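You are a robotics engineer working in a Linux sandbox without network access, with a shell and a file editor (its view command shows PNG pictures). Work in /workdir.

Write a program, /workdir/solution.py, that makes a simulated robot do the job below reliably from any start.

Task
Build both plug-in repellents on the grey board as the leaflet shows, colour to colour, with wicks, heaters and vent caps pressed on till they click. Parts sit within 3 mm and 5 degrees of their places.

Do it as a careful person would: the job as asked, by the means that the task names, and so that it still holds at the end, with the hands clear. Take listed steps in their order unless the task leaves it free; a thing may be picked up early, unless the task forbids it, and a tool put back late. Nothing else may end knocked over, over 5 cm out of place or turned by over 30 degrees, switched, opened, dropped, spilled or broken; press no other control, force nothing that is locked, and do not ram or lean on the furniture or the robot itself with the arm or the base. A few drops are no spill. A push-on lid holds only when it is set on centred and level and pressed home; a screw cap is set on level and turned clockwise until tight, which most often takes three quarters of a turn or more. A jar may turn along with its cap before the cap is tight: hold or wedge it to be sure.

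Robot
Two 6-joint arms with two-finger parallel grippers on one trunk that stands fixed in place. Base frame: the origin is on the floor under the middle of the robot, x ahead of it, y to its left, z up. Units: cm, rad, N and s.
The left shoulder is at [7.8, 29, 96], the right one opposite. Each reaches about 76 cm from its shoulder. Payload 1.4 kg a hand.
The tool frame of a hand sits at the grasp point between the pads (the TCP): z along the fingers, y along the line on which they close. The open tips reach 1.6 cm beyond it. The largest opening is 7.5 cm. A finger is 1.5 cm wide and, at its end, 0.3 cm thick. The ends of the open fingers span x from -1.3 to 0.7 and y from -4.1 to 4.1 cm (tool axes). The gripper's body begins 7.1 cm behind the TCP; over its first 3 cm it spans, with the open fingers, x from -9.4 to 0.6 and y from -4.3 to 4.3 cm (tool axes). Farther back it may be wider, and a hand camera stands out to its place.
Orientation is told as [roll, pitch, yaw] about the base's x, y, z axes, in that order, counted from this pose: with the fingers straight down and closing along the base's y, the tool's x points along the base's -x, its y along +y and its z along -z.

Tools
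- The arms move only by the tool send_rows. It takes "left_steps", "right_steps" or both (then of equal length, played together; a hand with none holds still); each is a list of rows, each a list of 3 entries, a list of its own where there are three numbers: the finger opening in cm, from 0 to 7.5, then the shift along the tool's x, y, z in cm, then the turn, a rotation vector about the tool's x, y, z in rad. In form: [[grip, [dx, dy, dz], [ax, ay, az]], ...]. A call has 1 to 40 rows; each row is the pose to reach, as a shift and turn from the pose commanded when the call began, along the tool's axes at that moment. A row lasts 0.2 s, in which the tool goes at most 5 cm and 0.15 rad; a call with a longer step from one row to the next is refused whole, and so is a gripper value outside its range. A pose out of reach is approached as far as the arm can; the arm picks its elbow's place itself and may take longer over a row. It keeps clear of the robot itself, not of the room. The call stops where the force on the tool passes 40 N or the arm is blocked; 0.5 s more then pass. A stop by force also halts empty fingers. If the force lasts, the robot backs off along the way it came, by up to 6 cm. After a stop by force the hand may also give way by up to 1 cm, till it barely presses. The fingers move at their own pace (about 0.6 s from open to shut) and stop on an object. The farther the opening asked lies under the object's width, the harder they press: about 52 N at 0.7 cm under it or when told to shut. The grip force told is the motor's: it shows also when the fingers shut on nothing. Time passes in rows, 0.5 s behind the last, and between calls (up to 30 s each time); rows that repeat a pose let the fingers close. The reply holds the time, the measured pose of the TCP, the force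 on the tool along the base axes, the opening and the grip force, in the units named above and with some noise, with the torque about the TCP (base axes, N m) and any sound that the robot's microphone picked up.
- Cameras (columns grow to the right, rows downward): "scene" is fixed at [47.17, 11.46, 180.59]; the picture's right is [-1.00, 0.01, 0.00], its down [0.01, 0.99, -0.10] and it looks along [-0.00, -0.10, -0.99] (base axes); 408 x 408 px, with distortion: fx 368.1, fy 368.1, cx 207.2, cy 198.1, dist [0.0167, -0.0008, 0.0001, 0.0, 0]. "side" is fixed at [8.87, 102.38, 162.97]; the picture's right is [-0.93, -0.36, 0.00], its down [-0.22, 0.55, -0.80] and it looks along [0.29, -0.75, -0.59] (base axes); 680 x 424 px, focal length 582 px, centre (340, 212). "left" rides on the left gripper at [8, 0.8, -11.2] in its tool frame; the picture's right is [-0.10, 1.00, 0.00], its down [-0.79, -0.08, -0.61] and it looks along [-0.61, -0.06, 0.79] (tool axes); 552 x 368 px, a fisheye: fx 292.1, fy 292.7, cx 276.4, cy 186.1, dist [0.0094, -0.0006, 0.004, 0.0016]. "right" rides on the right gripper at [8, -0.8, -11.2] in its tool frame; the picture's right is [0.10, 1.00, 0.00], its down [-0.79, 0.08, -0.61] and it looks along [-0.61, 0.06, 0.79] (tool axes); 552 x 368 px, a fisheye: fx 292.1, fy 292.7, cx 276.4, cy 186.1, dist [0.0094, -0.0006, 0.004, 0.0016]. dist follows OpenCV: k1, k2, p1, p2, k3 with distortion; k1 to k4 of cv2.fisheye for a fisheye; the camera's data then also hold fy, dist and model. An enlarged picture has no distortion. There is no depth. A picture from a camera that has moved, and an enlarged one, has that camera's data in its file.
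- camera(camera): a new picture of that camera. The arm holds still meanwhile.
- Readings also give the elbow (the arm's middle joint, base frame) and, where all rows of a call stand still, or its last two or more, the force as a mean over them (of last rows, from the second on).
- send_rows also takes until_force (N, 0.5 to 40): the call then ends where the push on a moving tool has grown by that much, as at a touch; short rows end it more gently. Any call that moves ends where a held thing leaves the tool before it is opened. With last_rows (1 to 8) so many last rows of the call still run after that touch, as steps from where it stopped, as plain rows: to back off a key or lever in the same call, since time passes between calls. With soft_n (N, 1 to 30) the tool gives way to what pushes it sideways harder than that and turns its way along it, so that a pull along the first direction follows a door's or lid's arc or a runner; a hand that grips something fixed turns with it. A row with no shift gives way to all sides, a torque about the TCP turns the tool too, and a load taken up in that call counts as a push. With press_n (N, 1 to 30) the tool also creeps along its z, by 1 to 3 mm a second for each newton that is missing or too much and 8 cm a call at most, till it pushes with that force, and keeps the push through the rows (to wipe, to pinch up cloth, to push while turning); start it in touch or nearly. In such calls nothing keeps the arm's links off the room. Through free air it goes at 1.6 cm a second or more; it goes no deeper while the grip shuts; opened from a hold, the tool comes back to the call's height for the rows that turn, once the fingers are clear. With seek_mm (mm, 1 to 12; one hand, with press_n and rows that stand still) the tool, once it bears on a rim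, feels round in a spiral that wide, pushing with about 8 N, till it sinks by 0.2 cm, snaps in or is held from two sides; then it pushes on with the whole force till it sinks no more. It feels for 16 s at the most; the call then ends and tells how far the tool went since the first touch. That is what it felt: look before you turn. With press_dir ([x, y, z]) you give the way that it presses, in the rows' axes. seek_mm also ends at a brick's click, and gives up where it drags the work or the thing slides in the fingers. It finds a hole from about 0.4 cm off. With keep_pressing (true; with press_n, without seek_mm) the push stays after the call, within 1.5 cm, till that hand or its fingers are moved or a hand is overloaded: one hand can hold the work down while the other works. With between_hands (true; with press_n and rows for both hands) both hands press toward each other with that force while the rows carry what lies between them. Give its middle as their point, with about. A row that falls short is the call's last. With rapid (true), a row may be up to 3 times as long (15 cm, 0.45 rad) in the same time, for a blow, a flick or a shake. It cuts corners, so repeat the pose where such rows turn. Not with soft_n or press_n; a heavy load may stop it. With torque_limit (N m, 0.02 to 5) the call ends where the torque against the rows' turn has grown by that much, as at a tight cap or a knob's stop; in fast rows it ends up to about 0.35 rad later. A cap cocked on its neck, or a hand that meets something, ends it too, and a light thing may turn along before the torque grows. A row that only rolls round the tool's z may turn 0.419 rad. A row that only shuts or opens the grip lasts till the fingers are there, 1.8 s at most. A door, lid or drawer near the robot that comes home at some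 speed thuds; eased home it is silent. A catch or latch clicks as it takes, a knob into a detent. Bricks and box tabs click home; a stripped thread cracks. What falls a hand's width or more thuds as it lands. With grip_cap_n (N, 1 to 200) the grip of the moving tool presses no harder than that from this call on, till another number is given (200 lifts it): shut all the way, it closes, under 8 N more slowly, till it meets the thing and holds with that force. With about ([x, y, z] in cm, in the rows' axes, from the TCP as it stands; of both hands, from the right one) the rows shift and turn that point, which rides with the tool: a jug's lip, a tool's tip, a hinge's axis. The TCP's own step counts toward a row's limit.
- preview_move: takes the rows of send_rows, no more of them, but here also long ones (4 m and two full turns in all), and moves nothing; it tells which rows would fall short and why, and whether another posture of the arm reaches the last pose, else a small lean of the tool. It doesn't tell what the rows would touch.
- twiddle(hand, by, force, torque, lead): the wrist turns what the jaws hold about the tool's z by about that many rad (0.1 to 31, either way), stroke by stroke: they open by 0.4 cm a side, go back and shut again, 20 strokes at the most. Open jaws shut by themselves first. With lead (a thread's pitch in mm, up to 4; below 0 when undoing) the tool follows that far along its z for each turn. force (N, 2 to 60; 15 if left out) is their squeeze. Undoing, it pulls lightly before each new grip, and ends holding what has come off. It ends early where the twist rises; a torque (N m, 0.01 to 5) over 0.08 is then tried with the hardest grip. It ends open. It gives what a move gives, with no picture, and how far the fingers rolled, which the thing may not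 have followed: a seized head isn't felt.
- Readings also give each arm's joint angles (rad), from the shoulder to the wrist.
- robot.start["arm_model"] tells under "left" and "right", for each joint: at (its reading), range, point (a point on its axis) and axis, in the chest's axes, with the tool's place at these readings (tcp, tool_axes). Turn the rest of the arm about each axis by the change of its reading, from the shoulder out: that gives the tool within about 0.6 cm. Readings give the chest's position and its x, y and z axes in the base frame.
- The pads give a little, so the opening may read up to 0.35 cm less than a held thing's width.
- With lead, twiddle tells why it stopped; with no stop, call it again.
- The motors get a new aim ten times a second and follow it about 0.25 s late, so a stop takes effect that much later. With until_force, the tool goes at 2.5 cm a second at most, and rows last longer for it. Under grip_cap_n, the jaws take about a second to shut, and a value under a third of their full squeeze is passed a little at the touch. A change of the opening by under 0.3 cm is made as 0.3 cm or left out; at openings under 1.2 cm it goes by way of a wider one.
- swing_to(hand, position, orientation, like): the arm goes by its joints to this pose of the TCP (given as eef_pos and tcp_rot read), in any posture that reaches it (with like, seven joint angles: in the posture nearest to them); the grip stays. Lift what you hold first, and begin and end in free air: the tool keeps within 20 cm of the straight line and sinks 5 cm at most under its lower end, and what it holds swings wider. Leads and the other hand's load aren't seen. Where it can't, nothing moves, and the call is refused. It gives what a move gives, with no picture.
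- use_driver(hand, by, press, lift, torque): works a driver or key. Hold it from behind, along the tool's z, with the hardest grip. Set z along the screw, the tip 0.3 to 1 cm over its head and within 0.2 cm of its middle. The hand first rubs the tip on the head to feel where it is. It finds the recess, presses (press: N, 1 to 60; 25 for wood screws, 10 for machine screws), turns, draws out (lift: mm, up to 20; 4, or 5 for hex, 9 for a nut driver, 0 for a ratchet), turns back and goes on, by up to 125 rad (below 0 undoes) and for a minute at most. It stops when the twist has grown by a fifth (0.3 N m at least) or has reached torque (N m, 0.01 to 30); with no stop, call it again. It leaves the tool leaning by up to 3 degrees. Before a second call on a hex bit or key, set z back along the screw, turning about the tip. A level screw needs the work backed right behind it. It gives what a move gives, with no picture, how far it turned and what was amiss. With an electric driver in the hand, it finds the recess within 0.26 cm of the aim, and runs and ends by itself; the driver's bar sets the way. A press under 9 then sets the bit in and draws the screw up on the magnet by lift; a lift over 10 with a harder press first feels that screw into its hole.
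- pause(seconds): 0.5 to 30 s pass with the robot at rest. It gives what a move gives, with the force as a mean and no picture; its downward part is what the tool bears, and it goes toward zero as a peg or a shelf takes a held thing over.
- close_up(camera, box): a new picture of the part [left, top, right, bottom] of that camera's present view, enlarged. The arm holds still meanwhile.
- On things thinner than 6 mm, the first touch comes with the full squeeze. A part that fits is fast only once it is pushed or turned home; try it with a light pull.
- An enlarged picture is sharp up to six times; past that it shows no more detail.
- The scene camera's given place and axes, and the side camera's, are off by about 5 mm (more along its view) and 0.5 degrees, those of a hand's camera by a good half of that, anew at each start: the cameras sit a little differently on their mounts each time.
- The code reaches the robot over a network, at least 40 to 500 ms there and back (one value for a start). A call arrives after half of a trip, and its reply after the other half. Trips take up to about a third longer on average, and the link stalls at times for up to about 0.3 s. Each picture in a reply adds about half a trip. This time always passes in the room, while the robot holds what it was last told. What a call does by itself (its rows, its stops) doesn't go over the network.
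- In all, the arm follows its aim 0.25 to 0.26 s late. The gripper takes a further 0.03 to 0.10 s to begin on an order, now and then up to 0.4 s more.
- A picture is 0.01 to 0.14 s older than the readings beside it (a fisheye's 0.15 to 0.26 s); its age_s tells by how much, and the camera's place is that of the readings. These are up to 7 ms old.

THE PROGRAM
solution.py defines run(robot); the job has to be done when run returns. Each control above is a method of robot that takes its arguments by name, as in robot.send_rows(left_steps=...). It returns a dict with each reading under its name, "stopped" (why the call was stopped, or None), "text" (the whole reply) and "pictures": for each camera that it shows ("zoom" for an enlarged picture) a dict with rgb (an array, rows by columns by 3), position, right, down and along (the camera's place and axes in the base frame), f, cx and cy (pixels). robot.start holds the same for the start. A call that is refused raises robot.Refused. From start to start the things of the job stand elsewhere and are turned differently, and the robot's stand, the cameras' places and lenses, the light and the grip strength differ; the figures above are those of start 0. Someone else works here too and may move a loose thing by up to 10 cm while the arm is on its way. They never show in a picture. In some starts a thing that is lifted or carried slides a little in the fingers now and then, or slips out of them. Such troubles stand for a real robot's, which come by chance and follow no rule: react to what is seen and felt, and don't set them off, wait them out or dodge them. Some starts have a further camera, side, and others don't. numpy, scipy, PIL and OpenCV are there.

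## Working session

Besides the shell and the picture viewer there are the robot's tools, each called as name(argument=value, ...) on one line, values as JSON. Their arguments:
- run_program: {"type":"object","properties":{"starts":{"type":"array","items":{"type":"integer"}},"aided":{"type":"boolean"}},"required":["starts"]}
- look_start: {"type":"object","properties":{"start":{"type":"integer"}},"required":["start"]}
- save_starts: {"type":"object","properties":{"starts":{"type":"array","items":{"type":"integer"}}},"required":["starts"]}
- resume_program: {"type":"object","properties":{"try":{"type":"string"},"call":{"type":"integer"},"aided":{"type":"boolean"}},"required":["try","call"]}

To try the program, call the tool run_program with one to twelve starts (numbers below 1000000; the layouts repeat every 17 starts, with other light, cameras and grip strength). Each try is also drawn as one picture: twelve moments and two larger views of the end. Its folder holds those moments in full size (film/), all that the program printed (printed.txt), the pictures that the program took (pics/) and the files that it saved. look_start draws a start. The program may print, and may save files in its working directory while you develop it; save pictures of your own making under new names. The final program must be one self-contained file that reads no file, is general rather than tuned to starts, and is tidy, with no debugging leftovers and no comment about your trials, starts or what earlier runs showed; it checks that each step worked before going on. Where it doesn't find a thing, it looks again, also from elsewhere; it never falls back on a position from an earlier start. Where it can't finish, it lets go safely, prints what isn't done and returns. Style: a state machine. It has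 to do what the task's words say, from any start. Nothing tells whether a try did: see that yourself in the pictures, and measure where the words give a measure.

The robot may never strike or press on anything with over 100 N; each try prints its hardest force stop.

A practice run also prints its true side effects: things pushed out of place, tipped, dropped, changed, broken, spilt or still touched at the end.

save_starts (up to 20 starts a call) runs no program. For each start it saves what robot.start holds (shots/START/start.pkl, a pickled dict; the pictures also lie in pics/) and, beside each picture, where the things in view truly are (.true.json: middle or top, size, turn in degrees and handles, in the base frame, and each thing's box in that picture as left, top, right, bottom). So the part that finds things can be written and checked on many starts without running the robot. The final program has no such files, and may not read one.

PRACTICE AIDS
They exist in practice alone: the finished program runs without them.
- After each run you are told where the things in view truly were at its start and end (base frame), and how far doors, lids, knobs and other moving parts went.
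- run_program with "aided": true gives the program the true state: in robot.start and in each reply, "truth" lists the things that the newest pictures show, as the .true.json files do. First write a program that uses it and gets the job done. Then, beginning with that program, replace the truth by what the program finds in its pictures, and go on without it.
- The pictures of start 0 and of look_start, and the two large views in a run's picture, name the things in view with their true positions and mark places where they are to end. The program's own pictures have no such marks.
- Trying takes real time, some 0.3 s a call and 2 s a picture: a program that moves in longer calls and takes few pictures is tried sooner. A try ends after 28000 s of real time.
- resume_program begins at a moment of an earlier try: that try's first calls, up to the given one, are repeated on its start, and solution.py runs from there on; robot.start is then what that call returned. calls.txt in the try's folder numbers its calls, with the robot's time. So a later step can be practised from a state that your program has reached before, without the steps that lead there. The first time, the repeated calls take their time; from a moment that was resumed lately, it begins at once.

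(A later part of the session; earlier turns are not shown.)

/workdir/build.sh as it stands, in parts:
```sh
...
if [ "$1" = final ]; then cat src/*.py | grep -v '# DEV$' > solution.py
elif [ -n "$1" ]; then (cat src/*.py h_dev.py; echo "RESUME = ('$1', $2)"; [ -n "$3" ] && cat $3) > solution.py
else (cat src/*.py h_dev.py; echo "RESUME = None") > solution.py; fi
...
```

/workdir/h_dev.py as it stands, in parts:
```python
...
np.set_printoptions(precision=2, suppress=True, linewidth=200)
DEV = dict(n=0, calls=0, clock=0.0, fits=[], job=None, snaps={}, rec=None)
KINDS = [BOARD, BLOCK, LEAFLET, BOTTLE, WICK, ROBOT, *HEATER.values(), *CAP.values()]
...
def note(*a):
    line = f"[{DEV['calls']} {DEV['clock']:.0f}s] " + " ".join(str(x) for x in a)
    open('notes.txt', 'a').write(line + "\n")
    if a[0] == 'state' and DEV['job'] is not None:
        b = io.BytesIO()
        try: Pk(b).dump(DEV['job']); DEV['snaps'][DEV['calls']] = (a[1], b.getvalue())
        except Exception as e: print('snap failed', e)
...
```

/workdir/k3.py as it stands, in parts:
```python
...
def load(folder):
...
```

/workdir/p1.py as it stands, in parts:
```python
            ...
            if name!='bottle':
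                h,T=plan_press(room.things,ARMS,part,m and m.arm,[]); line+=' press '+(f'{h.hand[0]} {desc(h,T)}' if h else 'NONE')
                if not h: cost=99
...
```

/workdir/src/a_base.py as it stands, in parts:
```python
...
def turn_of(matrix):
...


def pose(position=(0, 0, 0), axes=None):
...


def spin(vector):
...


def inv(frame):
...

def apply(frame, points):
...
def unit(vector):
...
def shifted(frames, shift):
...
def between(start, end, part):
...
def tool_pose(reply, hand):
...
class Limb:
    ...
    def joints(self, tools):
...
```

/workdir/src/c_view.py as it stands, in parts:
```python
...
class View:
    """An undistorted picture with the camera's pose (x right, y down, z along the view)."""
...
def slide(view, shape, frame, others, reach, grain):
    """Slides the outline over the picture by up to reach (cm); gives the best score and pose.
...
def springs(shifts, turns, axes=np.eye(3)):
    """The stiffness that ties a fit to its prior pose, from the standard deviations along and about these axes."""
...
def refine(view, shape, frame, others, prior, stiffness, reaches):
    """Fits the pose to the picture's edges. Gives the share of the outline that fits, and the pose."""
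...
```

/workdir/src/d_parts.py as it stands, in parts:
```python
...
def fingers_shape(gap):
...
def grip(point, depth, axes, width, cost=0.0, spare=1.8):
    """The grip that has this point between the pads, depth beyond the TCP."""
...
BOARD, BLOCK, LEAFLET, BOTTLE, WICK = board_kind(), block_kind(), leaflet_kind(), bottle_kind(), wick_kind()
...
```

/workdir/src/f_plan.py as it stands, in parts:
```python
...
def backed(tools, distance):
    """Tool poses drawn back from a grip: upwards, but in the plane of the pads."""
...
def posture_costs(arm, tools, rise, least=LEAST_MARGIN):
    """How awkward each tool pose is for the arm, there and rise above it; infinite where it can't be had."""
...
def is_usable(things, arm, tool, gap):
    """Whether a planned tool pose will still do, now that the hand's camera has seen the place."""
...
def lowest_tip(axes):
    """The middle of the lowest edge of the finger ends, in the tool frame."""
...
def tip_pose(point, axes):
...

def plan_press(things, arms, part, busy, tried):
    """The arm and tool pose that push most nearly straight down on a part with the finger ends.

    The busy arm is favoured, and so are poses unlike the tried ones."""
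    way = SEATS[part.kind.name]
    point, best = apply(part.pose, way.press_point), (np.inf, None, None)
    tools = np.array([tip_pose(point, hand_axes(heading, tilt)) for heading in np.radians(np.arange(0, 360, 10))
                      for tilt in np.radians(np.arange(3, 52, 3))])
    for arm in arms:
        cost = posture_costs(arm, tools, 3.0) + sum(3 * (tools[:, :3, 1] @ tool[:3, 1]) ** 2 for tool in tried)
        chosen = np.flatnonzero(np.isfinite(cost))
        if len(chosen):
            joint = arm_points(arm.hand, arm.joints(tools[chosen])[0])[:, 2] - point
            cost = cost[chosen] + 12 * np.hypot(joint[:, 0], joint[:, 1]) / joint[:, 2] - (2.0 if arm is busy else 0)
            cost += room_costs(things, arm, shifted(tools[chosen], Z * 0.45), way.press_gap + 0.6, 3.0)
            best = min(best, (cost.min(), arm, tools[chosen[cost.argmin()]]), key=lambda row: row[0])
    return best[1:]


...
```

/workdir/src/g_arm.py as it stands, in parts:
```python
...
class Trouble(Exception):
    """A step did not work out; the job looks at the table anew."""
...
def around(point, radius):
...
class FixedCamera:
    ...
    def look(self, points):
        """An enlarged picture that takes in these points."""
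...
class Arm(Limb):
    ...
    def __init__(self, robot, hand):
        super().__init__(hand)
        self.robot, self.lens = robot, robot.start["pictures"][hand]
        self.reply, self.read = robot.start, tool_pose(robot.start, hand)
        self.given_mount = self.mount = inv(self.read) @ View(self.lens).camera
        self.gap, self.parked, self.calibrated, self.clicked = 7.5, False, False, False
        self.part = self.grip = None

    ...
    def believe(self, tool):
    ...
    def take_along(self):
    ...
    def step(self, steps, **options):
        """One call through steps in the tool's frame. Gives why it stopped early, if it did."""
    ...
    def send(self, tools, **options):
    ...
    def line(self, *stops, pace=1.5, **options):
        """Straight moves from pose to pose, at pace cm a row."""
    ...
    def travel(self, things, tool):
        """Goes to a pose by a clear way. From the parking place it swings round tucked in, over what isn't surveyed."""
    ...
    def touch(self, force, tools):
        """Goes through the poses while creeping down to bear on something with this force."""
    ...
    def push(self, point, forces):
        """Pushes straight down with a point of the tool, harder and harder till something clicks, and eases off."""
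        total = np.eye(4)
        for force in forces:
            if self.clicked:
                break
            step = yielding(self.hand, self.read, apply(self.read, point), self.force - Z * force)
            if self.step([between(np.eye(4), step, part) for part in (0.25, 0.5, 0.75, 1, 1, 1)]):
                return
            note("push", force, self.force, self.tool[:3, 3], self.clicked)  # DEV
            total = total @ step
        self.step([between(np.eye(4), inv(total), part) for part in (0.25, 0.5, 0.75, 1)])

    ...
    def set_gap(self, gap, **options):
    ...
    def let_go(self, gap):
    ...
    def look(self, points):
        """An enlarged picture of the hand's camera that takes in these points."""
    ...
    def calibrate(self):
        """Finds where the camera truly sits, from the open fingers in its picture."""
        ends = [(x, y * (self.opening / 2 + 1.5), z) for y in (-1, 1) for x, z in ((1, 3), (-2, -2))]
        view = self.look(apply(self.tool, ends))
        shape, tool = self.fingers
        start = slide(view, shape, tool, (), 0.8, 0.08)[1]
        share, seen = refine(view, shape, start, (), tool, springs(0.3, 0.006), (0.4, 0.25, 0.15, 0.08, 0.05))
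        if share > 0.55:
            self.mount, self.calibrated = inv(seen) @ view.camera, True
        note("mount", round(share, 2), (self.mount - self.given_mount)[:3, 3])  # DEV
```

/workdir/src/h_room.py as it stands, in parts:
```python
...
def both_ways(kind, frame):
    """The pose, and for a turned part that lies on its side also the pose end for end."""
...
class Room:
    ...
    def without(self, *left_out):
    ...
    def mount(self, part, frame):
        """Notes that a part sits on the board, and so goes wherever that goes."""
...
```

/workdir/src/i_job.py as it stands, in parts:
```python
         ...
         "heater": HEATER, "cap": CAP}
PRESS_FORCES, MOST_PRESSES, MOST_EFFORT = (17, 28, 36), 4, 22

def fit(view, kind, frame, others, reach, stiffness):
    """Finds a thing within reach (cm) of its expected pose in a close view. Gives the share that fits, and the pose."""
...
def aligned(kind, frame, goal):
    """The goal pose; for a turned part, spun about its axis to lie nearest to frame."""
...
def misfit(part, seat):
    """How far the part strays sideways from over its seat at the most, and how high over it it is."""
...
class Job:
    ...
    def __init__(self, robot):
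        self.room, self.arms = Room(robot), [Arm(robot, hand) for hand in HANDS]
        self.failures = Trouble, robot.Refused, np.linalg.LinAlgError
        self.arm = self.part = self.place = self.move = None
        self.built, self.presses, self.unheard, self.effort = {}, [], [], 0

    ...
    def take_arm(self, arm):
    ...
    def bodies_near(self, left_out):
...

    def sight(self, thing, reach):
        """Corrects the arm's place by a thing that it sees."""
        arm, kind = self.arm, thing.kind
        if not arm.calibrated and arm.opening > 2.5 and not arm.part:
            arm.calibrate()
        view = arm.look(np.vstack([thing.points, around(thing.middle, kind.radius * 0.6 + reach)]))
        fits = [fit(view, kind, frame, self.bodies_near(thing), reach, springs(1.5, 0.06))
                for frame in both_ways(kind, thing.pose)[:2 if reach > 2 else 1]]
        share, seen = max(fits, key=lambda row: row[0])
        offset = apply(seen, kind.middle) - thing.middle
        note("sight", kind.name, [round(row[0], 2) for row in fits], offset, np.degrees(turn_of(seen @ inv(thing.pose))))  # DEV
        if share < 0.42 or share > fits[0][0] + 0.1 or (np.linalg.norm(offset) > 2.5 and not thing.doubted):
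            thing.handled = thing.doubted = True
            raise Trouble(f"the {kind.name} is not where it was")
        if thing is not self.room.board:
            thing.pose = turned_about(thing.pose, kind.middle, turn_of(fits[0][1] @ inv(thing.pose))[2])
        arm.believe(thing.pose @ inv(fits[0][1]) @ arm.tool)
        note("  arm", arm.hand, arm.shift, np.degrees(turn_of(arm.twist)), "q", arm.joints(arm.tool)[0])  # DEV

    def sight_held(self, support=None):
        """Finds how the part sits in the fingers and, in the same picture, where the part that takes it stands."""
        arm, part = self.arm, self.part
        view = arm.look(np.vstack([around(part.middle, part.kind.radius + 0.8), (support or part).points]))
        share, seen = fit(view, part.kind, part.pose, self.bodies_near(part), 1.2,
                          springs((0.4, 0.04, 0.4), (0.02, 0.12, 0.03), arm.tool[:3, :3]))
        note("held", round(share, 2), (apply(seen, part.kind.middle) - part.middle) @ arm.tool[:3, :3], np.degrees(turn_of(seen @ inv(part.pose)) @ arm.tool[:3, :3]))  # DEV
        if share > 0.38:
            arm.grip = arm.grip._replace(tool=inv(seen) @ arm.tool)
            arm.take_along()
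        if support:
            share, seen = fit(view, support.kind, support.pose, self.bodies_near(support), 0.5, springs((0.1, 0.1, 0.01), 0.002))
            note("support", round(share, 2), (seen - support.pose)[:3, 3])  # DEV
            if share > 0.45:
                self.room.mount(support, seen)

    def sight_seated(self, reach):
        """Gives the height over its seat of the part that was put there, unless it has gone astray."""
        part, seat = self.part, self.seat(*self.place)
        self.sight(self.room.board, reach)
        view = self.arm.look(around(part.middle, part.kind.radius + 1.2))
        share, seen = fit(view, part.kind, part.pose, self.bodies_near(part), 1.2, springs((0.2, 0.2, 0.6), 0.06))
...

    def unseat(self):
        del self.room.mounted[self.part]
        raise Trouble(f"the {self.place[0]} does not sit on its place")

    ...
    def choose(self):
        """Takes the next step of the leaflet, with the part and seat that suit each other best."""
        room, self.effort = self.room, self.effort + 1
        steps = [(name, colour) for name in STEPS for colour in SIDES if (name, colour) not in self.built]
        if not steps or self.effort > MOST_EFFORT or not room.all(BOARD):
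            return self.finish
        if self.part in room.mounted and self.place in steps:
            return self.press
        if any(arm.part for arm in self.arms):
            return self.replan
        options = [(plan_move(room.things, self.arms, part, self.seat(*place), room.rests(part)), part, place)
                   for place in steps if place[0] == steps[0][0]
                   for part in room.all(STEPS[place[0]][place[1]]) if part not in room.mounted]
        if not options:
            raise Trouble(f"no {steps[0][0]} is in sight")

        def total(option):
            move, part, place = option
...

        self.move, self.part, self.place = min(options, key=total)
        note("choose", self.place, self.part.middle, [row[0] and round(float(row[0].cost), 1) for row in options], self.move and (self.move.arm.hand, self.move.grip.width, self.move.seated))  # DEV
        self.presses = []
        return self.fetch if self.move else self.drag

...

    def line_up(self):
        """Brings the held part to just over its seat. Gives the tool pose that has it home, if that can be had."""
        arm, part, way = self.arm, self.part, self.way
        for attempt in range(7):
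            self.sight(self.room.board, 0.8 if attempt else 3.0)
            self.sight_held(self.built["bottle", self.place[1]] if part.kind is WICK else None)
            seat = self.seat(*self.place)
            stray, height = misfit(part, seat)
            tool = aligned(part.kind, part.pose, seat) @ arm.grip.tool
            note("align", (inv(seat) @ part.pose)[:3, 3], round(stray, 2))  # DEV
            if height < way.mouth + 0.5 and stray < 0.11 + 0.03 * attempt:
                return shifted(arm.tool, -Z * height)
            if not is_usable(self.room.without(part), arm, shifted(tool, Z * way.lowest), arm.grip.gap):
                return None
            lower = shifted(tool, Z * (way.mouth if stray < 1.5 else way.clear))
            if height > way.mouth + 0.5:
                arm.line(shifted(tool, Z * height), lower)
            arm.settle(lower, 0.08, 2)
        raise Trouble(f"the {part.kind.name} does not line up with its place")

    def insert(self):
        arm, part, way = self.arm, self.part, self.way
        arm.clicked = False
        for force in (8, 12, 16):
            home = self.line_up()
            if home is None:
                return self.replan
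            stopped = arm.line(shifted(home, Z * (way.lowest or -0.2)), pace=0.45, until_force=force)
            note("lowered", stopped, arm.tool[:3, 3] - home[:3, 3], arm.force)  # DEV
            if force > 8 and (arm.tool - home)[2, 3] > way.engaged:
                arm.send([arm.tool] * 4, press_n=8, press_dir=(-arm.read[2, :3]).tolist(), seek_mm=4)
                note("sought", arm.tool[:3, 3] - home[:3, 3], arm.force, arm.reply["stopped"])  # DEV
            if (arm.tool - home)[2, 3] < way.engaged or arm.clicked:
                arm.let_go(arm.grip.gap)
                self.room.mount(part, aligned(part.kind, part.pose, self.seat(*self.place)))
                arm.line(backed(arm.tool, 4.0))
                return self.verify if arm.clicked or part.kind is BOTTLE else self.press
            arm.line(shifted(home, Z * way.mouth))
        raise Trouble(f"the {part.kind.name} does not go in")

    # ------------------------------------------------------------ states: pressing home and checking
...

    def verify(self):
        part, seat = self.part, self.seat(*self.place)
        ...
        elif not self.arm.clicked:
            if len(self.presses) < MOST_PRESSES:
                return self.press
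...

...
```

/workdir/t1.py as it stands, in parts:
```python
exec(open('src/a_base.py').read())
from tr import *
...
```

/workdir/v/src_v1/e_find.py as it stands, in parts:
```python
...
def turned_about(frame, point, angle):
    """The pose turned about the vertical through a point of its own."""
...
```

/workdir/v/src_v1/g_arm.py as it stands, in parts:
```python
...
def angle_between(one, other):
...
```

```bash
cd /workdir && cat > k5.py <<'EOF'
from k3 import *
import json
from PIL import Image
for folder,hand,pic,gap in (('017_start4','right','047',5.4),('017_start4','right','079',5.46),('017_start4','right','085',4.14)):
    L=pickle.load(open(f'runs/{folder}/snaps.pkl','rb'))['lens'][hand]
    j=json.load(open(f'runs/{folder}/pics/{pic}_zoom.json')); j['rgb']=np.array(Image.open(f'runs/{folder}/pics/{pic}_zoom.png').convert('RGB'))
    st=tr.start(4); given=inv(tool_pose(st,hand))@View(st['pictures'][hand]).camera
    view=View(j,given); shape=fingers_shape(gap); tool=np.eye(4)
    start = slide(view, shape, tool, (), 0.8, 0.08)[1]
    share, seen = refine(view, shape, start, (), tool, springs(0.3, 0.006), (0.4, 0.25, 0.15, 0.08, 0.05))
    print(pic,round(share,2),(inv(seen)@given-given)[:3,3])
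EOF
python3 k5.py; sed -n 230,420p runs/017_start4/notes.txt | grep -v '  arm' | cut -c1-170
```

```text
047 0.48 [-0.161 -0.134  0.361]
079 0.53 [-0.141 -0.13   0.325]
085 0.75 [-0.167 -0.12   0.412]
[234 322s]   HEARD snap
[234 322s] push 28 [-0.78  0.13 24.74] [54.05  7.73 83.97] True
[235 323s] eased [-0.17  0.15 -0.11] [-2.8  1.3  4.5]
[236 324s] state verify
[237 324s] sight board [0.88] [-0.03 -0.12 -0.02] [-0.05 -0.11 -0.1 ]
[238 324s] seated 0.94 [ 0.   -0.01  0.08] [-0.06  0.08 -0.16] 0.02
[238 324s] state glance
[239 324s] state choose
[239 324s] choose ('heater', 'blue') [ 49.09 -16.72  79.7 ] [1.2] ('right', 3.48, True)
[239 324s] state fetch
[242 338s] sight heater [0.89] [ 0.1   0.16 -0.34] [0.47 0.25 6.74]
[244 339s] sight heater [0.87] [-0.08  0.04 -0.07] [0.04 0.27 0.19]
[246 342s] down None [-0.1  -0.    0.12] [0.  0.8 0.4]
[247 344s] gripped 3.55 29.0 [-0.06  0.09 -0.04]
[248 346s] state carry
[249 348s] state insert
[250 348s] sight board [0.75] [ 0.28 -0.16  0.3 ] [ 0.16 -0.88 -0.89]
[251 348s] held 0.78 [-0.1   0.01  0.04] [-0.05  0.19  0.09]
[251 348s] align [-0.04 -0.06  4.53] 0.22
[255 352s] sight board [0.8] [0.01 0.05 0.14] [-0.03 -0.07 -0.04]
[256 352s] held 0.78 [ 0.  0. -0.] [-0.06 -0.01 -0.02]
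[256 352s] align [-0.02  0.09  2.74] 0.09
[257 355s] lowered None [ 0.05 -0.07  0.39] [ 0.6 -0.3  0.5]
[259 357s] state press
[261 359s] sight board [0.71] [-0.02 -0.17 -0.17] [-0.04  0.32 -0.11]
[262 359s] seated 0.85 [0.   0.02 0.02] [ 2.16 -0.38  0.23] 0.13
[268 367s] touch [0.16 0.09 0.08] [-1.41 -1.28  6.05] [56.9  -3.18 84.73]
[269 369s] push 17 [-1.42 -1.4  17.05] [56.61 -3.23 84.32] False
[270 371s]   HEARD snap
[270 371s] push 28 [ 0.91 -0.22 24.42] [56.34 -3.66 83.61] True
[271 372s] eased [ 0.11  0.11 -0.01] [-2.1 -1.4  5.5]
[272 374s] state verify
[273 374s] sight board [0.79] [-0.02  0.26  0.22] [ 0.12 -0.17  0.24]
[274 374s] seated 0.91 [ 0.08 -0.07 -0.1 ] [-0.35 -0.1   0.76] 0.14
[274 374s] state glance
[275 374s] state choose
[275 374s] choose ('cap', 'blue') [37.33 -7.42 74.85] [0.5, 0.8] ('right', 4.2, True)
[275 374s] state fetch
[277 378s] sight cap [0.77] [ 0.2  -0.25 -0.31] [-0.45  0.11 -0.01]
[279 381s] down None [ 0.08 -0.03  0.04] [ 1.  -0.4  0.8]
[280 383s] gripped 4.12 28.1 [ 0.04 -0.17  0.02]
[281 385s] state carry
[282 387s] state insert
[283 387s] sight board [0.73] [-0.16 -0.14  0.16] [ 0.18 -0.03  0.02]
[284 387s] held 0.58 [-0.06  0.   -0.04] [ 0.1  -0.16 -0.12]
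[284 387s] align [-0.09  0.21  3.62] 0.23
[288 391s] sight board [0.74] [0.01 0.07 0.04] [-0.    0.03  0.02]
[289 391s] held 0.65 [ 0. -0.  0.] [ 0.05 -0.05 -0.06]
[289 391s] align [ 0.16 -0.07  1.17] 0.17
[292 394s] sight board [0.8] [-0.1   0.15  0.05] [ 0.04 -0.13  0.18]
[293 394s] held 0.63 [ 0.01 -0.   -0.01] [0.01 0.09 0.01]
[293 394s] align [ 0.18 -0.14  1.02] 0.23
[296 397s] sight board [0.74] [-0.04  0.08  0.  ] [ 0.02 -0.02  0.07]
[297 397s] held 0.66 [-0.01  0.    0.01] [-0.02 -0.08  0.  ]
[297 397s] align [0.11 0.01 1.32] 0.11
[298 399s] lowered None [0.06 0.02 0.09] [-0.1  0.6 -0.4]
[300 401s] state press
[302 403s] sight board [0.8] [-0.06 -0.17 -0.06] [-0.05  0.05  0.07]
[303 403s] seated 0.77 [ 0.03 -0.04 -0.01] [-0.22  0.57 -0.  ] 0.05
[309 410s] touch [0.   0.03 0.22] [ 0.57 -0.11  5.51] [52.68 -4.01 86.99]
[310 412s]   HEARD snap
[310 412s] push 17 [-2.59 -1.73 16.66] [52.52 -4.05 86.57] True
[311 414s] eased [-0.09  0.1   0.11] [ 0.1 -0.3  6.5]
[312 416s] state verify
[313 416s] sight board [0.83] [0.01 0.02 0.07] [-0.03 -0.09  0.  ]
[314 416s] seated 0.78 [0.05 0.02 0.05] [-0.19  0.38  0.  ] 0.05
[314 416s] state glance
[315 416s] state choose
[315 416s] choose ('cap', 'orange') [50.73 33.32 74.85] [0.5] ('left', 4.2, True)
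[315 416s] state fetch
[318 429s] sight cap [0.86] [ 0.25  0.77 -0.25] [ 1.72 -0.34  0.02]
[320 432s] down None [-0.08 -0.08  0.06] [0.1 0.3 0.8]
[321 433s] gripped 4.03 28.1 [0.04 0.03 0.02]
[322 435s] state carry
[323 438s] state insert
[324 438s] sight board [0.72] [-0.24 -1.16  0.42] [-1.87 -0.07 -0.15]
[325 438s] held 0.71 [-0.16 -0.01 -0.17] [ 0.12 -0.05  0.  ]
[325 438s] align [-0.41  0.3   3.55] 0.51
[329 442s] sight board [0.79] [ 0.08 -0.    0.15] [-0.32 -0.05  0.09]
[330 442s] held 0.73 [ 0.    0.   -0.01] [ 0.   -0.   -0.01]
[330 442s] align [-0.18 -0.24  0.94] 0.3
[333 444s] sight board [0.82] [-0.05  0.04 -0.11] [ 0.14 -0.01 -0.02]
[334 444s] held 0.74 [-0. -0. -0.] [ 0.02 -0.01 -0.01]
[334 444s] align [0.2  0.23 1.75] 0.31
[336 446s] sight board [0.8] [ 0.02 -0.07  0.02] [-0.03 -0.03 -0.02]
[337 446s] held 0.76 [ 0.  0. -0.] [-0.01  0.02  0.  ]
[337 446s] align [-0.06 -0.08  1.29] 0.09
[338 448s] lowered stopped in row 4 (left hand): the force on the tool changed by as much as was asked; the commanded pose now lies on the row's line, as far along as the
[340 449s] sight board [0.81] [-0.08 -0.01 -0.03] [ 0.05  0.08 -0.07]
[341 449s] held 0.73 [ 0. -0. -0.] [ 0.03 -0.11 -0.02]
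[341 449s] align [0.11 0.1  1.31] 0.15
[344 452s] sight board [0.82] [ 0.02 -0.03  0.12] [ 0.14 -0.03 -0.02]
[345 452s] held 0.75 [-0.  0.  0.] [-0.01 -0.01 -0.  ]
[345 452s] align [-0.05 -0.16  1.2 ] 0.17
[348 454s] sight board [0.81] [-0.01  0.04 -0.12] [-0.15  0.03  0.06]
[349 454s] held 0.74 [-0. -0. -0.] [ 0.02  0.02 -0.01]
[349 454s] align [0.05 0.01 1.59] 0.06
[350 457s] lowered stopped in row 4 (left hand): the force on the tool changed by as much as was asked; the commanded pose now lies on the row's line, as far along as the
[351 467s] sought [0.15 0.29 0.14] [-1.53  0.24  7.81] stopped in row 4 (left hand): it sank and bears again, or is held from two sides; the commanded pose is now the mea
[353 469s] state press
[355 471s] sight board [0.82] [ 0.01 -0.15 -0.08] [-0.24  0.23 -0.2 ]
[356 471s] seated 0.79 [-0.16 -0.05  0.12] [-0.16  0.57  0.  ] 0.16
[362 479s] touch [-0.29  0.12 -0.01] [ 0.88 -0.44  5.2 ] [50.36  6.98 86.89]
[363 481s]   HEARD snap
[363 481s] push 17 [-1.14  0.35 14.64] [50.29  7.05 86.55] True
[364 482s] eased [-0.3   0.2  -0.12] [ 1.  -0.4  7.2]
[365 484s] state verify
[366 484s] sight board [0.81] [0.08 0.16 0.01] [-0.04 -0.05  0.31]
[367 484s] seated 0.8 [0.01 0.03 0.06] [-0.06  0.47 -0.  ] 0.04
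[367 484s] state glance
[368 484s] state choose
[368 484s] state finish
```

```bash
cd /workdir && python3 - <<'EOF'
import re
def sub(f,a,b):
    s=open(f).read(); assert s.count(a)==1,(f,a,s.count(a)); open(f,'w').write(s.replace(a,b))
J='src/i_job.py'; A='src/g_arm.py'; P='src/f_plan.py'
s=open(J).read()
i,j=s.index('    def sight(self, thing, reach):'),s.index('    def unseat(self):')
s=s[:i]+'''    def sight(self, thing, reach):
        """Corrects the arm's place by a thing that it sees. Gives the picture, which also takes in the current part."""
        arm, kind = self.arm, thing.kind
        if arm.mount_share < 0.6 and arm.opening > 2.5 and not arm.part:
            arm.calibrate()
        view = arm.look(np.vstack([thing.points, around(thing.middle, kind.radius * 0.6 + reach), self.part.points]))
        fits = [fit(view, kind, frame, self.bodies_near(thing), reach, springs(1.5, 0.06))
                for frame in both_ways(kind, thing.pose)[:2 if reach > 2 else 1]]
        share, seen = max(fits, key=lambda row: row[0])
        offset = apply(seen, kind.middle) - thing.middle
        note("sight", kind.name, [round(row[0], 2) for row in fits], offset, np.degrees(turn_of(seen @ inv(thing.pose))))  # DEV
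        if share < 0.42 or share > fits[0][0] + 0.1 or (np.linalg.norm(offset) > 2.5 and not thing.doubted):
            thing.handled = thing.doubted = True
            raise Trouble(f"the {kind.name} is not where it was")
        if thing is not self.room.board:
            thing.pose = turned_about(thing.pose, kind.middle, turn_of(fits[0][1] @ inv(thing.pose))[2])
        arm.believe(thing.pose @ inv(fits[0][1]) @ arm.tool)
        note("  arm", arm.hand, arm.shift, np.degrees(turn_of(arm.twist)), "q", arm.joints(arm.tool)[0])  # DEV
        view.camera = arm.tool @ arm.mount
        return view

    def measure(self, view, starts, stiffness):
        """The pose of the current part as this picture shows it, or else a closer one; None if neither does."""
        part, best = self.part, (0.38, None)
        for closer in (False, True)[view is None:]:
            view = self.arm.look(around(part.middle, part.kind.radius + 1.0)) if closer else view
            for start in starts:
                share, seen = 0.0, start
                for _ in range(4):
                    before, (share, seen) = seen, fit(view, part.kind, seen, self.bodies_near(part), 1.2, stiffness)
                    if angle_between(before, seen) < 0.01:
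                        break
                best = max(best, (share, seen), key=lambda row: row[0])
                note("measure", closer, round(share, 2))  # DEV
                if best[0] > 0.57:
                    return best[1]
        return best[1]

    def sight_held(self, view=None):
        """Finds how the part sits in the fingers, in which it may have slid or swung."""
        arm = self.arm
        starts = [arm.tool @ spin(Y * pitch) @ inv(arm.grip.tool) for pitch in (0, 0.25, -0.25)]
        seen = self.measure(view, starts, springs((0.4, 0.04, 0.4), (0.02, 0.12, 0.03), arm.tool[:3, :3]))
        if seen is not None:
            note("held", (apply(seen, self.part.kind.middle) - self.part.middle) @ arm.tool[:3, :3], np.degrees(turn_of(seen @ inv(self.part.pose)) @ arm.tool[:3, :3]))  # DEV
            arm.grip = arm.grip._replace(tool=inv(seen) @ arm.tool)
            arm.take_along()

    def sight_with_bottle(self, bottle):
        """Finds the held wick and the bottle that takes it in one close picture."""
        view = self.arm.look(np.vstack([around(self.part.middle, WICK.radius + 0.8), bottle.points]))
        self.sight_held(view)
        share, seen = fit(view, BOTTLE, bottle.pose, self.bodies_near(bottle), 0.5, springs((0.1, 0.1, 0.01), 0.002))
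        note("support", round(share, 2), (seen - bottle.pose)[:3, 3])  # DEV
        if share > 0.45:
            self.room.mount(bottle, seen)

    def sight_seated(self, reach):
        """Gives the height over its seat of the part that was put there, unless it has gone astray."""
        part, seat = self.part, self.seat(*self.place)
        seen = self.measure(self.sight(self.room.board, reach), [part.pose], springs((0.2, 0.2, 0.6), 0.06))
        if seen is not None:
            self.room.mount(part, seen)
        stray, height = misfit(part, seat)
        note("seated", (inv(seat) @ part.pose)[:3, 3], np.degrees(turn_of(inv(aligned(part.kind, part.pose, seat)) @ part.pose)), round(stray, 2))  # DEV
        if not self.arm.clicked and (seen is None or stray > 0.9 or height > self.way.engaged + 0.2):
            self.unseat()
        return height

'''+s[j:]
i,j=s.index('    def line_up(self):'),s.index('    def verify(self):')
s=s[:i]+'''    def line_up(self):
        """Brings the held part to just over its seat. Gives the tool pose that has it home, if that can be had."""
        arm, part, way = self.arm, self.part, self.way
        for attempt in range(6):
            view = self.sight(self.room.board, 0.8 if attempt else 3.0)
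            if part.kind is WICK:
                self.sight_with_bottle(self.built["bottle", self.place[1]])
            else:
                self.sight_held(view)
            seat = self.seat(*self.place)
            stray, height = misfit(part, seat)
            home = aligned(part.kind, part.pose, seat) @ arm.grip.tool
            note("align", (inv(seat) @ part.pose)[:3, 3], round(stray, 2))  # DEV
            if height < way.mouth + 0.7 and stray < 0.22 + 0.04 * attempt:
                return home
            if not is_usable(self.room.without(part), arm, shifted(home, Z * way.lowest), arm.grip.gap):
                return None
            arm.line(shifted(home, Z * max(height, way.mouth + 0.8)), shifted(home, Z * way.mouth), pace=0.8)
        raise Trouble(f"the {part.kind.name} does not line up with its place")

    def insert(self):
        arm, part, way = self.arm, self.part, self.way
        arm.clicked = False
        for attempt, force in enumerate((8, 12, 16)):
            home = self.line_up()
            if home is None:
                return self.replan
            stopped = arm.line(shifted(home, Z * ((arm.tool - home)[2, 3] - 0.25)), shifted(home, Z * (way.lowest or -0.2)),
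                               pace=0.45, until_force=force)
            note("lowered", bool(stopped), arm.tool[:3, 3] - home[:3, 3], arm.force)  # DEV
            if (attempt or part.kind is not WICK) and (arm.tool - home)[2, 3] > way.engaged:
                arm.send([arm.tool] * 4, press_n=8, press_dir=(-arm.read[2, :3]).tolist(), seek_mm=4)
                note("sought", arm.tool[:3, 3] - home[:3, 3], arm.force, arm.reply["stopped"])  # DEV
            if (arm.tool - home)[2, 3] < way.engaged or arm.clicked:
                arm.let_go(arm.grip.gap)
                self.room.mount(part, aligned(part.kind, part.pose, self.seat(*self.place)))
                arm.line(backed(arm.tool, 4.0))
                return self.verify if arm.clicked or part.kind in (BOTTLE, WICK) else self.press
            arm.line(shifted(home, Z * way.mouth))
        raise Trouble(f"the {part.kind.name} does not go in")

    # ------------------------------------------------------------ states: pressing home and checking

    def straddle(self, tool):
        """Sets the fingers about the wick's rod. A wick that leans has its collar on the bottle's rim: they right it."""
        arm, seat = self.arm, self.seat(*self.place)
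        lean = (apply(self.part.pose, Z * 6.5) - seat[:3, 3]) * [1, 1, 0]
        upright = shifted(tool, (seat[:3, 3] - apply(self.part.pose, self.way.press_point)) * [1, 1, 0])
        leans = misfit(self.part, seat)[1] > 0.33
        arm.line(*[shifted(upright, lean * leans + Z * height) for height in (2.0, 0.7)], pace=0.8)
        arm.set_gap(self.way.press_gap)
        if leans:
            stops = [shifted(upright, Z * 0.7 + shift) for shift in (-0.4 * unit(lean), 0.3 * unit(lean), 0)]
            arm.line(*stops, pace=0.2)
        return upright

    def press(self):
        part, way = self.part, self.way
        arm, tool = plan_press(self.room.things, self.arms, part, self.arm)
        if arm is None:
            raise Trouble(f"the {part.kind.name} can't be pressed home")
        self.take_arm(arm)
        arm.gap, arm.clicked = 2.8, False
        arm.travel(self.room.things, shifted(tool, Z * 3.8))
        if part.kind is BOTTLE:
            return self.verify
        for reach in (3.0, 0.8):
            self.sight_seated(reach)
            tool = tip_pose(apply(part.pose, way.press_point), tool[:3, :3])
            if np.linalg.norm((tool - arm.tool)[:2, 3]) < 1.0:
                break
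            arm.line(shifted(tool, Z * 2.8))
        self.presses += 1
        home = tip_pose(apply(self.seat(*self.place), way.press_point), tool[:3, :3])
        if part.kind is WICK:
            tool = self.straddle(tool)
        else:
            arm.gap = way.press_gap
            arm.line(shifted(tool, Z * 2.0), shifted(tool, Z * 0.6), pace=0.8)
        arm.touch(6, [shifted(tool, Z * (arm.tool - tool)[2, 3])] * 7)
        note("touch", arm.tool[:3, 3] - home[:3, 3], arm.force)  # DEV
        is_perched = part.kind is WICK and (arm.tool - home)[2, 3] > 0.42 and self.presses < 3
        arm.push(lowest_tip(tool[:3, :3]), () if is_perched else PRESS_FORCES)
        note("eased", arm.tool[:3, 3] - home[:3, 3], arm.force)  # DEV
        arm.gap = 2.8
        arm.line(shifted(arm.tool, Z * 1.0), shifted(arm.tool, Z * 4.0))
        return self.verify

'''+s[j:]
open(J,'w').write(s)
sub(J,'self.built, self.presses, self.unheard, self.effort = {}, [], [], 0','self.built, self.unheard, self.presses, self.effort = {}, [], 0, 0')
sub(J,'        self.presses = []\n','        self.presses = 0\n')
sub(J,'if len(self.presses) < MOST_PRESSES','if self.presses < MOST_PRESSES')
sub(J,'(17, 28, 36), 4, 22','(19, 29, 36, 38), 5, 22')
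sub(P,'''def plan_press(things, arms, part, busy, tried):''','''def plan_press(things, arms, part, busy):''')
sub(P,'The busy arm is favoured, and so are poses unlike the tried ones.','The busy arm is favoured, and so are fingers that close along the lean of a wick.')
sub(P,'''        cost = posture_costs(arm, tools, 3.0) + sum(3 * (tools[:, :3, 1] @ tool[:3, 1]) ** 2 for tool in tried)
''','''        cost = posture_costs(arm, tools, 3.0) + 1000 * (part.kind is WICK) * np.cross(tools[:, :3, 1], part.pose[:3, 2] * [1, 1, 0])[:, 2] ** 2
''')
sub(A,'self.gap, self.parked, self.calibrated, self.clicked = 7.5, False, False, False','self.gap, self.mount_share, self.parked, self.clicked = 7.5, 0.35, False, False')
sub(A,'''        if share > 0.55:
            self.mount, self.calibrated = inv(seen) @ view.camera, True''','''        if share > self.mount_share:
            self.mount, self.mount_share = inv(seen) @ view.camera, share''')
sub(A,'''        self.step([between(np.eye(4), inv(total), part) for part in (0.25, 0.5, 0.75, 1)])''','''        if forces:
            self.step([between(np.eye(4), inv(total), part) for part in (0.25, 0.5, 0.75, 1)])''')
sub('p1.py','m and m.arm,[])','m and m.arm)')
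sub('h_dev.py','''line = f"[{DEV['calls']} {DEV['clock']:.0f}s] "''','''line = f"[{DEV['calls']} {DEV['clock']:.0f}s {time.time() - T0:.0f}] "''')
sub('h_dev.py',"DEV = dict(","T0 = time.time()\nDEV = dict(")
EOF
grep -n "settle" src/*.py; ./build.sh
```

```text
src/g_arm.py:104:    def settle(self, tool, tolerance, tries=3):
src/i_job.py:237:        arm.settle(shifted(tool, Z * 0.5), 0.15)
```

```bash
cd /workdir && cat > ed.py <<'EOF'
def sub(f,a,b):
    s=open(f).read(); assert s.count(a)==1,(f,a,s.count(a)); open(f,'w').write(s.replace(a,b))
def cut(f,a,b,new):
    s=open(f).read(); i=s.index(a); j=s.index(b,i) if b else len(s); open(f,'w').write(s[:i]+new+s[j:])
J='src/i_job.py'; A='src/g_arm.py'; P='src/f_plan.py'; R='src/h_room.py'; D='src/d_parts.py'; E='src/e_find.py'; C='src/c_view.py'; B='src/a_base.py'
EOF
python3 - <<'EOF'
from ed import *
cut(J,'        arm, seat = self.arm, self.seat(*self.place)\n        lean','        arm.line(*[shifted(upright','''        arm, part = self.arm, self.part
        bore, collar, top = apply(part.pose, np.outer((1.9, 5.3, 6.5), Z)) * [1, 1, 0]
        upright, lean, leans = shifted(tool, bore - collar), top - bore, misfit(part, self.seat(*self.place))[1] > 0.33
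''')
sub(J,'shifted(upright, lean * leans + Z * height)','shifted(upright, lean + Z * height)')
EOF
./build.sh
```

```text
(no output)
```

run_program(starts=[17,25])

```text
start 17: the program ran to its end; ended at 427 s after 268 calls; force stops 0; side effects: none; picture: runs/019_start17/film.png
truly, at the start (base frame, cm): repellent board middle [53.1, 6.1, 77.2], turned 105.0 degrees; refill bottle middle [43.9, 37.7, 76.7], turned -81.0 degrees; refill bottle middle [65.3, -25.0, 76.7], turned -135.0 degrees; wick plug middle [37.1, 22.2, 75.1], turned -18.0 degrees; orange heater middle [55.6, 24.0, 79.7], turned -84.0 degrees; orange vent cap middle [37.3, 32.3, 74.8], turned -55.0 degrees; wick plug middle [37.1, 14.0, 75.1], turned 23.0 degrees; blue heater middle [51.2, -16.5, 79.7], turned -98.0 degrees; blue vent cap middle [39.3, 5.6, 74.8], turned 43.0 degrees; parts block middle [48.0, -16.0, 76.3], turned -98.0 degrees; parts block middle [52.4, 23.7, 76.3], turned -84.0 degrees
truly, at the end (base frame, cm): repellent board middle [53.1, 6.1, 77.2], turned 105.0 degrees; refill bottle middle [53.5, 11.8, 77.9], turned -87.0 degrees; refill bottle middle [56.5, 1.4, 77.9], turned -125.0 degrees; wick plug middle [53.5, 11.8, 79.4], turned -149.0 degrees; orange heater middle [54.3, 0.7, 81.4], turned 105.0 degrees; orange vent cap middle [56.4, 1.3, 84.3], turned -109.0 degrees; wick plug middle [56.5, 1.4, 79.4], turned -174.0 degrees; blue heater middle [51.4, 11.3, 81.4], turned 105.0 degrees; blue vent cap middle [53.6, 11.9, 84.3], turned 77.0 degrees
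truly, parts that move: pink gift box lid flap turns from 90 (shut) to 0 (open) degrees: 0 at the start, 0 to 0 on the way, 0 at the end; pink gift box right lid wing turns from 90 (shut) to 0 (open) degrees: 0 at the start, 0 to 0 on the way, 0 at the end; pink gift box lid turns from 90 (shut) to 0 (open) degrees: 0 at the start, 0 to 0 on the way, 0 at the end; pink gift box left lid wing turns from 90 (shut) to 0 (open) degrees: 0 at the start, 0 to 0 on the way, 0 at the end
Both repellents are built.

start 25: the program ran to its end; ended at 573 s after 288 calls; force stops 2, the hardest at 40 N; side effects: none; picture: runs/019_start25/film.png
truly, at the start (base frame, cm): repellent board middle [47.7, 7.8, 77.2], turned 132.0 degrees; refill bottle middle [61.7, 20.9, 76.7], turned 22.0 degrees; refill bottle middle [46.9, -27.1, 76.7], turned 153.0 degrees; wick plug middle [58.6, 31.3, 75.1], turned 7.0 degrees; orange heater middle [74.5, 22.7, 79.7], turned -137.0 degrees; orange vent cap middle [75.6, 43.5, 74.8], turned 86.0 degrees; wick plug middle [64.6, 12.6, 75.1], turned -161.0 degrees; blue heater middle [43.6, -7.9, 79.7], turned -133.0 degrees; blue vent cap middle [29.4, 5.0, 74.8], turned 145.0 degrees; parts block middle [41.3, -5.7, 76.3], turned -133.0 degrees; pink gift box lid flap middle [10.0, -31.5, 74.1], turned to 0.0 degrees (shut 90.0, open 0.0); leaflet middle [70.1, -6.9, 87.3], turned -136.0 degrees
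truly, at the end (base frame, cm): repellent board middle [47.7, 7.8, 77.2], turned 132.0 degrees; refill bottle middle [61.7, 20.9, 76.7], turned 22.0 degrees; refill bottle middle [46.3, 14.0, 78.1], turned -46.0 degrees; wick plug middle [58.6, 31.3, 75.1], turned 7.0 degrees; orange heater middle [74.5, 22.7, 79.7], turned -137.0 degrees; orange vent cap middle [75.6, 43.5, 74.8], turned 86.0 degrees; wick plug middle [64.6, 12.6, 75.1], turned -161.0 degrees; blue heater middle [43.6, -7.9, 79.7], turned -133.0 degrees; blue vent cap middle [29.4, 5.0, 74.8], turned 145.0 degrees; leaflet middle [11.4, -65.1, 87.3], turned -135.0 degrees; pink gift box right back ear middle [5.1, -52.3, 74.1], turned to 0.0 degrees (shut 90.0, open 0.0); pink gift box right lid wing middle [11.2, -44.8, 74.1], turned to 0.0 degrees (shut 90.0, open 0.0); pink gift box right side middle [-1.8, -59.2, 74.1], turned to 0.0 degrees (shut 90.0, open 0.0); pink gift box back wall middle [-2.9, -44.3, 74.1], turned to -0.0 degrees (shut 90.0, open 0.0); pink gift box lid middle [3.7, -37.7, 74.1], turned to 0.0 degrees (shut 90.0, open 0.0); pink gift box middle [-9.8, -51.2, 74.1], turned -45.0 degrees
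truly, parts that move: pink gift box lid flap turns from 90 (shut) to 0 (open) degrees: 0 at the start, 0 to 0 on the way, 0 at the end; pink gift box right lid wing turns from 90 (shut) to 0 (open) degrees: 0 at the start, 0 to 0 on the way, 0 at the end; pink gift box front wall turns from 90 (shut) to 0 (open) degrees: -0 at the start, -0 to -0 on the way, -0 at the end; pink gift box left side turns from 90 (shut) to 0 (open) degrees: 0 at the start, 0 to 0 on the way, 0 at the end; pink gift box inner wall turns from 90 (shut) to 0 (open) degrees: 0 at the start, 0 to 0 on the way, 0 at the end; pink gift box right back ear turns from 90 (shut) to 0 (open) degrees: 0 at the start, 0 to 0 on the way, 0 at the end; pink gift box right side turns from 90 (shut) to 0 (open) degrees: 0 at the start, 0 to 0 on the way, 0 at the end; pink gift box back wall turns from 90 (shut) to 0 (open) degrees: -0 at the start, -0 to -0 on the way, -0 at the end
Trouble: the bottle does not sit on its place
Trouble: the right arm was stopped on its way: stopped in row 13 (right hand): the arm was blocked (forearm on something outside); the commanded pose is now the measured one
Trouble: the right arm was stopped on its way: stopped in row 13 (right hand): the arm was blocked (forearm on something outside); the commanded pose is now the measured one
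Trouble: the right arm was stopped on its way: stopped in row 13 (right hand): the arm was blocked (forearm on something outside); the commanded pose is now the measured one
Trouble: the right arm was stopped on its way: stopped in row 13 (right hand): the force on the tool passed its limit at 40 N (the readings are from after the stop); the commanded pose is now the measured one
Trouble: the right arm was stopped on its way: stopped in row 14 (right hand): the arm was blocked (forearm on something outside); the commanded pose is now the measured one
Trouble: the right arm was stopped on its way: stopped in row 14 (right hand): the arm was blocked (forearm on something outside); the commanded pose is now the measured one
Trouble: the right arm was stopped on its way: stopped in row 13 (right hand): the arm was blocked (forearm on something outside); the commanded pose is now the measured one
Trouble: the right arm was stopped on its way: stopped in row 14 (right hand): the arm was blocked (forearm on something outside); the commanded pose is now the measured one
Trouble: the right arm was stopped on its way: stopped in row 14 (right hand): the arm was blocked (forearm on something outside); the commanded pose is now the measured one
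Trouble: the right arm was stopped on its way: stopped in row 14 (right hand): the arm was blocked (forearm on something outside); the commanded pose is now the measured one
Trouble: the right arm was stopped on its way: stopped in row 14 (right hand): the arm was blocked (forearm on something outside); the commanded pose is now the measured one
Trouble: the right arm was stopped on its way: stopped in row 14 (right hand): the arm was blocked (forearm on something outside); the commanded pose is now the measured one
Trouble: the right arm was stopped on its way: stopped in row 13 (right hand): the force on the tool passed its limit at 40 N (the readings are from after the stop); the commanded pose is now the measured one
Not done: orange bottle, blue bottle, orange wick, blue wick, orange heater, blue heater, orange cap, blue cap
```

```bash
cd /workdir; grep -v '  arm\|confirm\|check' runs/019_start25/notes.txt | cut -c1-180 | head -70
```

```text
[0 0s 0] state survey
[14 9s 78] state choose
[14 9s 80] choose ('bottle', 'blue') [ 47.46 -26.54  76.7 ] [2.9, 2.2, 1.0, 0.8] ('right', 3.6, True)
[14 9s 80] state fetch
[16 35s 99] mount 0.4 [0.1  0.05 0.07]
[17 35s 101] sight bottle [0.7] [-0.52 -0.38  0.21] [ 0.9  -1.01 -0.01]
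[19 39s 110] down None [-0.15 -0.03  0.  ] [1.  0.4 1.1]
[20 41s 115] gripped 3.38 26.2 [ 0.05  0.03 -0.03]
[21 43s 123] state carry
[22 47s 140] state insert
[23 47s 144] sight board [0.92] [-0.04  0.56  0.16] [0.79 1.05 0.3 ]
[23 47s 144] measure False 0.76
[23 47s 144] held [-0.25  0.    0.25] [-0.06 -0.29  0.07]
[23 47s 144] align [-0.06  0.18  6.61] 0.24
[25 50s 159] sight board [0.82] [-0.05  0.09  0.  ] [ 0.21 -0.01  0.05]
[25 50s 159] measure False 0.51
[25 50s 160] measure False 0.57
[25 50s 160] held [-0.24  0.   -0.33] [ 0.16  9.01 -0.52]
[25 50s 160] align [-0.3   0.46  2.18] 0.57
[25 50s 160] state replan
[25 50s 161] state carry
[26 58s 193] state set_down
[27 58s 197] measure True 0.59
[27 58s 197] held [ 0.3  -0.05  0.25] [ 0.04 -8.79 -0.7 ]
[29 64s 219] set down [ 0.01 -0.05  0.14] [-0.03 -0.2   0.37]
[31 67s 227] state choose
[31 67s 229] choose ('bottle', 'blue') [ 29.5  -15.57  76.7 ] [2.1, 2.2, 0.4, 0.8] ('left', 3.6, True)
[31 67s 229] state fetch
[34 81s 262] mount 0.82 [ 0.06 -0.3   0.07]
[35 81s 265] sight bottle [0.74] [-0.34  0.49  0.5 ] [ 0.18  2.09 -0.01]
[37 86s 274] down None [ 0.12  0.   -0.06] [ 0.  -0.1  0.1]
[38 88s 280] gripped 3.33 25.8 [-0.02  0.11  0.09]
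[39 90s 291] state carry
[40 94s 314] state insert
[41 94s 317] sight board [0.92] [-0.46 -0.5  -0.77] [ 0.07  0.67 -0.64]
[41 94s 318] measure False 0.57
[41 94s 319] measure False 0.56
[41 94s 320] measure False 0.49
[42 94s 336] measure True 0.33
[42 94s 337] measure True 0.59
[42 94s 337] held [-0.39 -0.03  1.15] [-0.05  0.46  0.54]
[42 94s 337] align [ 0.17 -1.18  6.53] 1.2
[44 102s 365] sight board [0.87] [-0.11 -0.17 -0.  ] [ 0.11 -0.12 -0.22]
[44 102s 366] measure False 0.55
[44 102s 367] measure False 0.59
[44 102s 367] held [-0.12  0.02  0.34] [-0.43  2.78  0.33]
[44 102s 367] align [ 0.01 -0.23  1.71] 0.53
[46 106s 391] sight board [0.85] [ 0.    0.04 -0.05] [0.12 0.   0.04]
[46 106s 391] measure False 0.46
[46 106s 392] measure False 0.58
[46 106s 392] held [0.02 0.02 0.25] [-0.04  4.77 -0.09]
[46 106s 392] align [-0.04  0.19  1.66] 0.28
[47 110s 414] lowered True [0.2  0.17 0.49] [-0.1  0.2  0.3]
[49 114s 427] state verify
[50 114s 429] sight board [0.88] [0.08 0.03 0.01] [0.08 0.01 0.04]
[50 114s 430] measure False 0.31
[51 114s 436] measure True 0.27
[51 114s 436] seated [0. 0. 0.] [0. 0. 0.] 0.0
[51 114s 436] TROUBLE the bottle does not sit on its place
[51 114s 436] state recover
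[52 118s 442] state survey
[59 124s 481] state look_around
[70 155s 561] TROUBLE the right arm was stopped on its way: stopped in row 13 (right hand): the arm was blocked (forearm on something outside); the commanded pose is now the measur
[70 155s 561] state recover
[71 156s 566] state survey
[78 159s 600] state look_around
[89 190s 668] TROUBLE the right arm was stopped on its way: stopped in row 13 (right hand): the arm was blocked (forearm on something outside); the commanded pose is now the measur
[89 190s 668] state recover
[90 191s 672] state survey
[96 195s 699] state look_around
```

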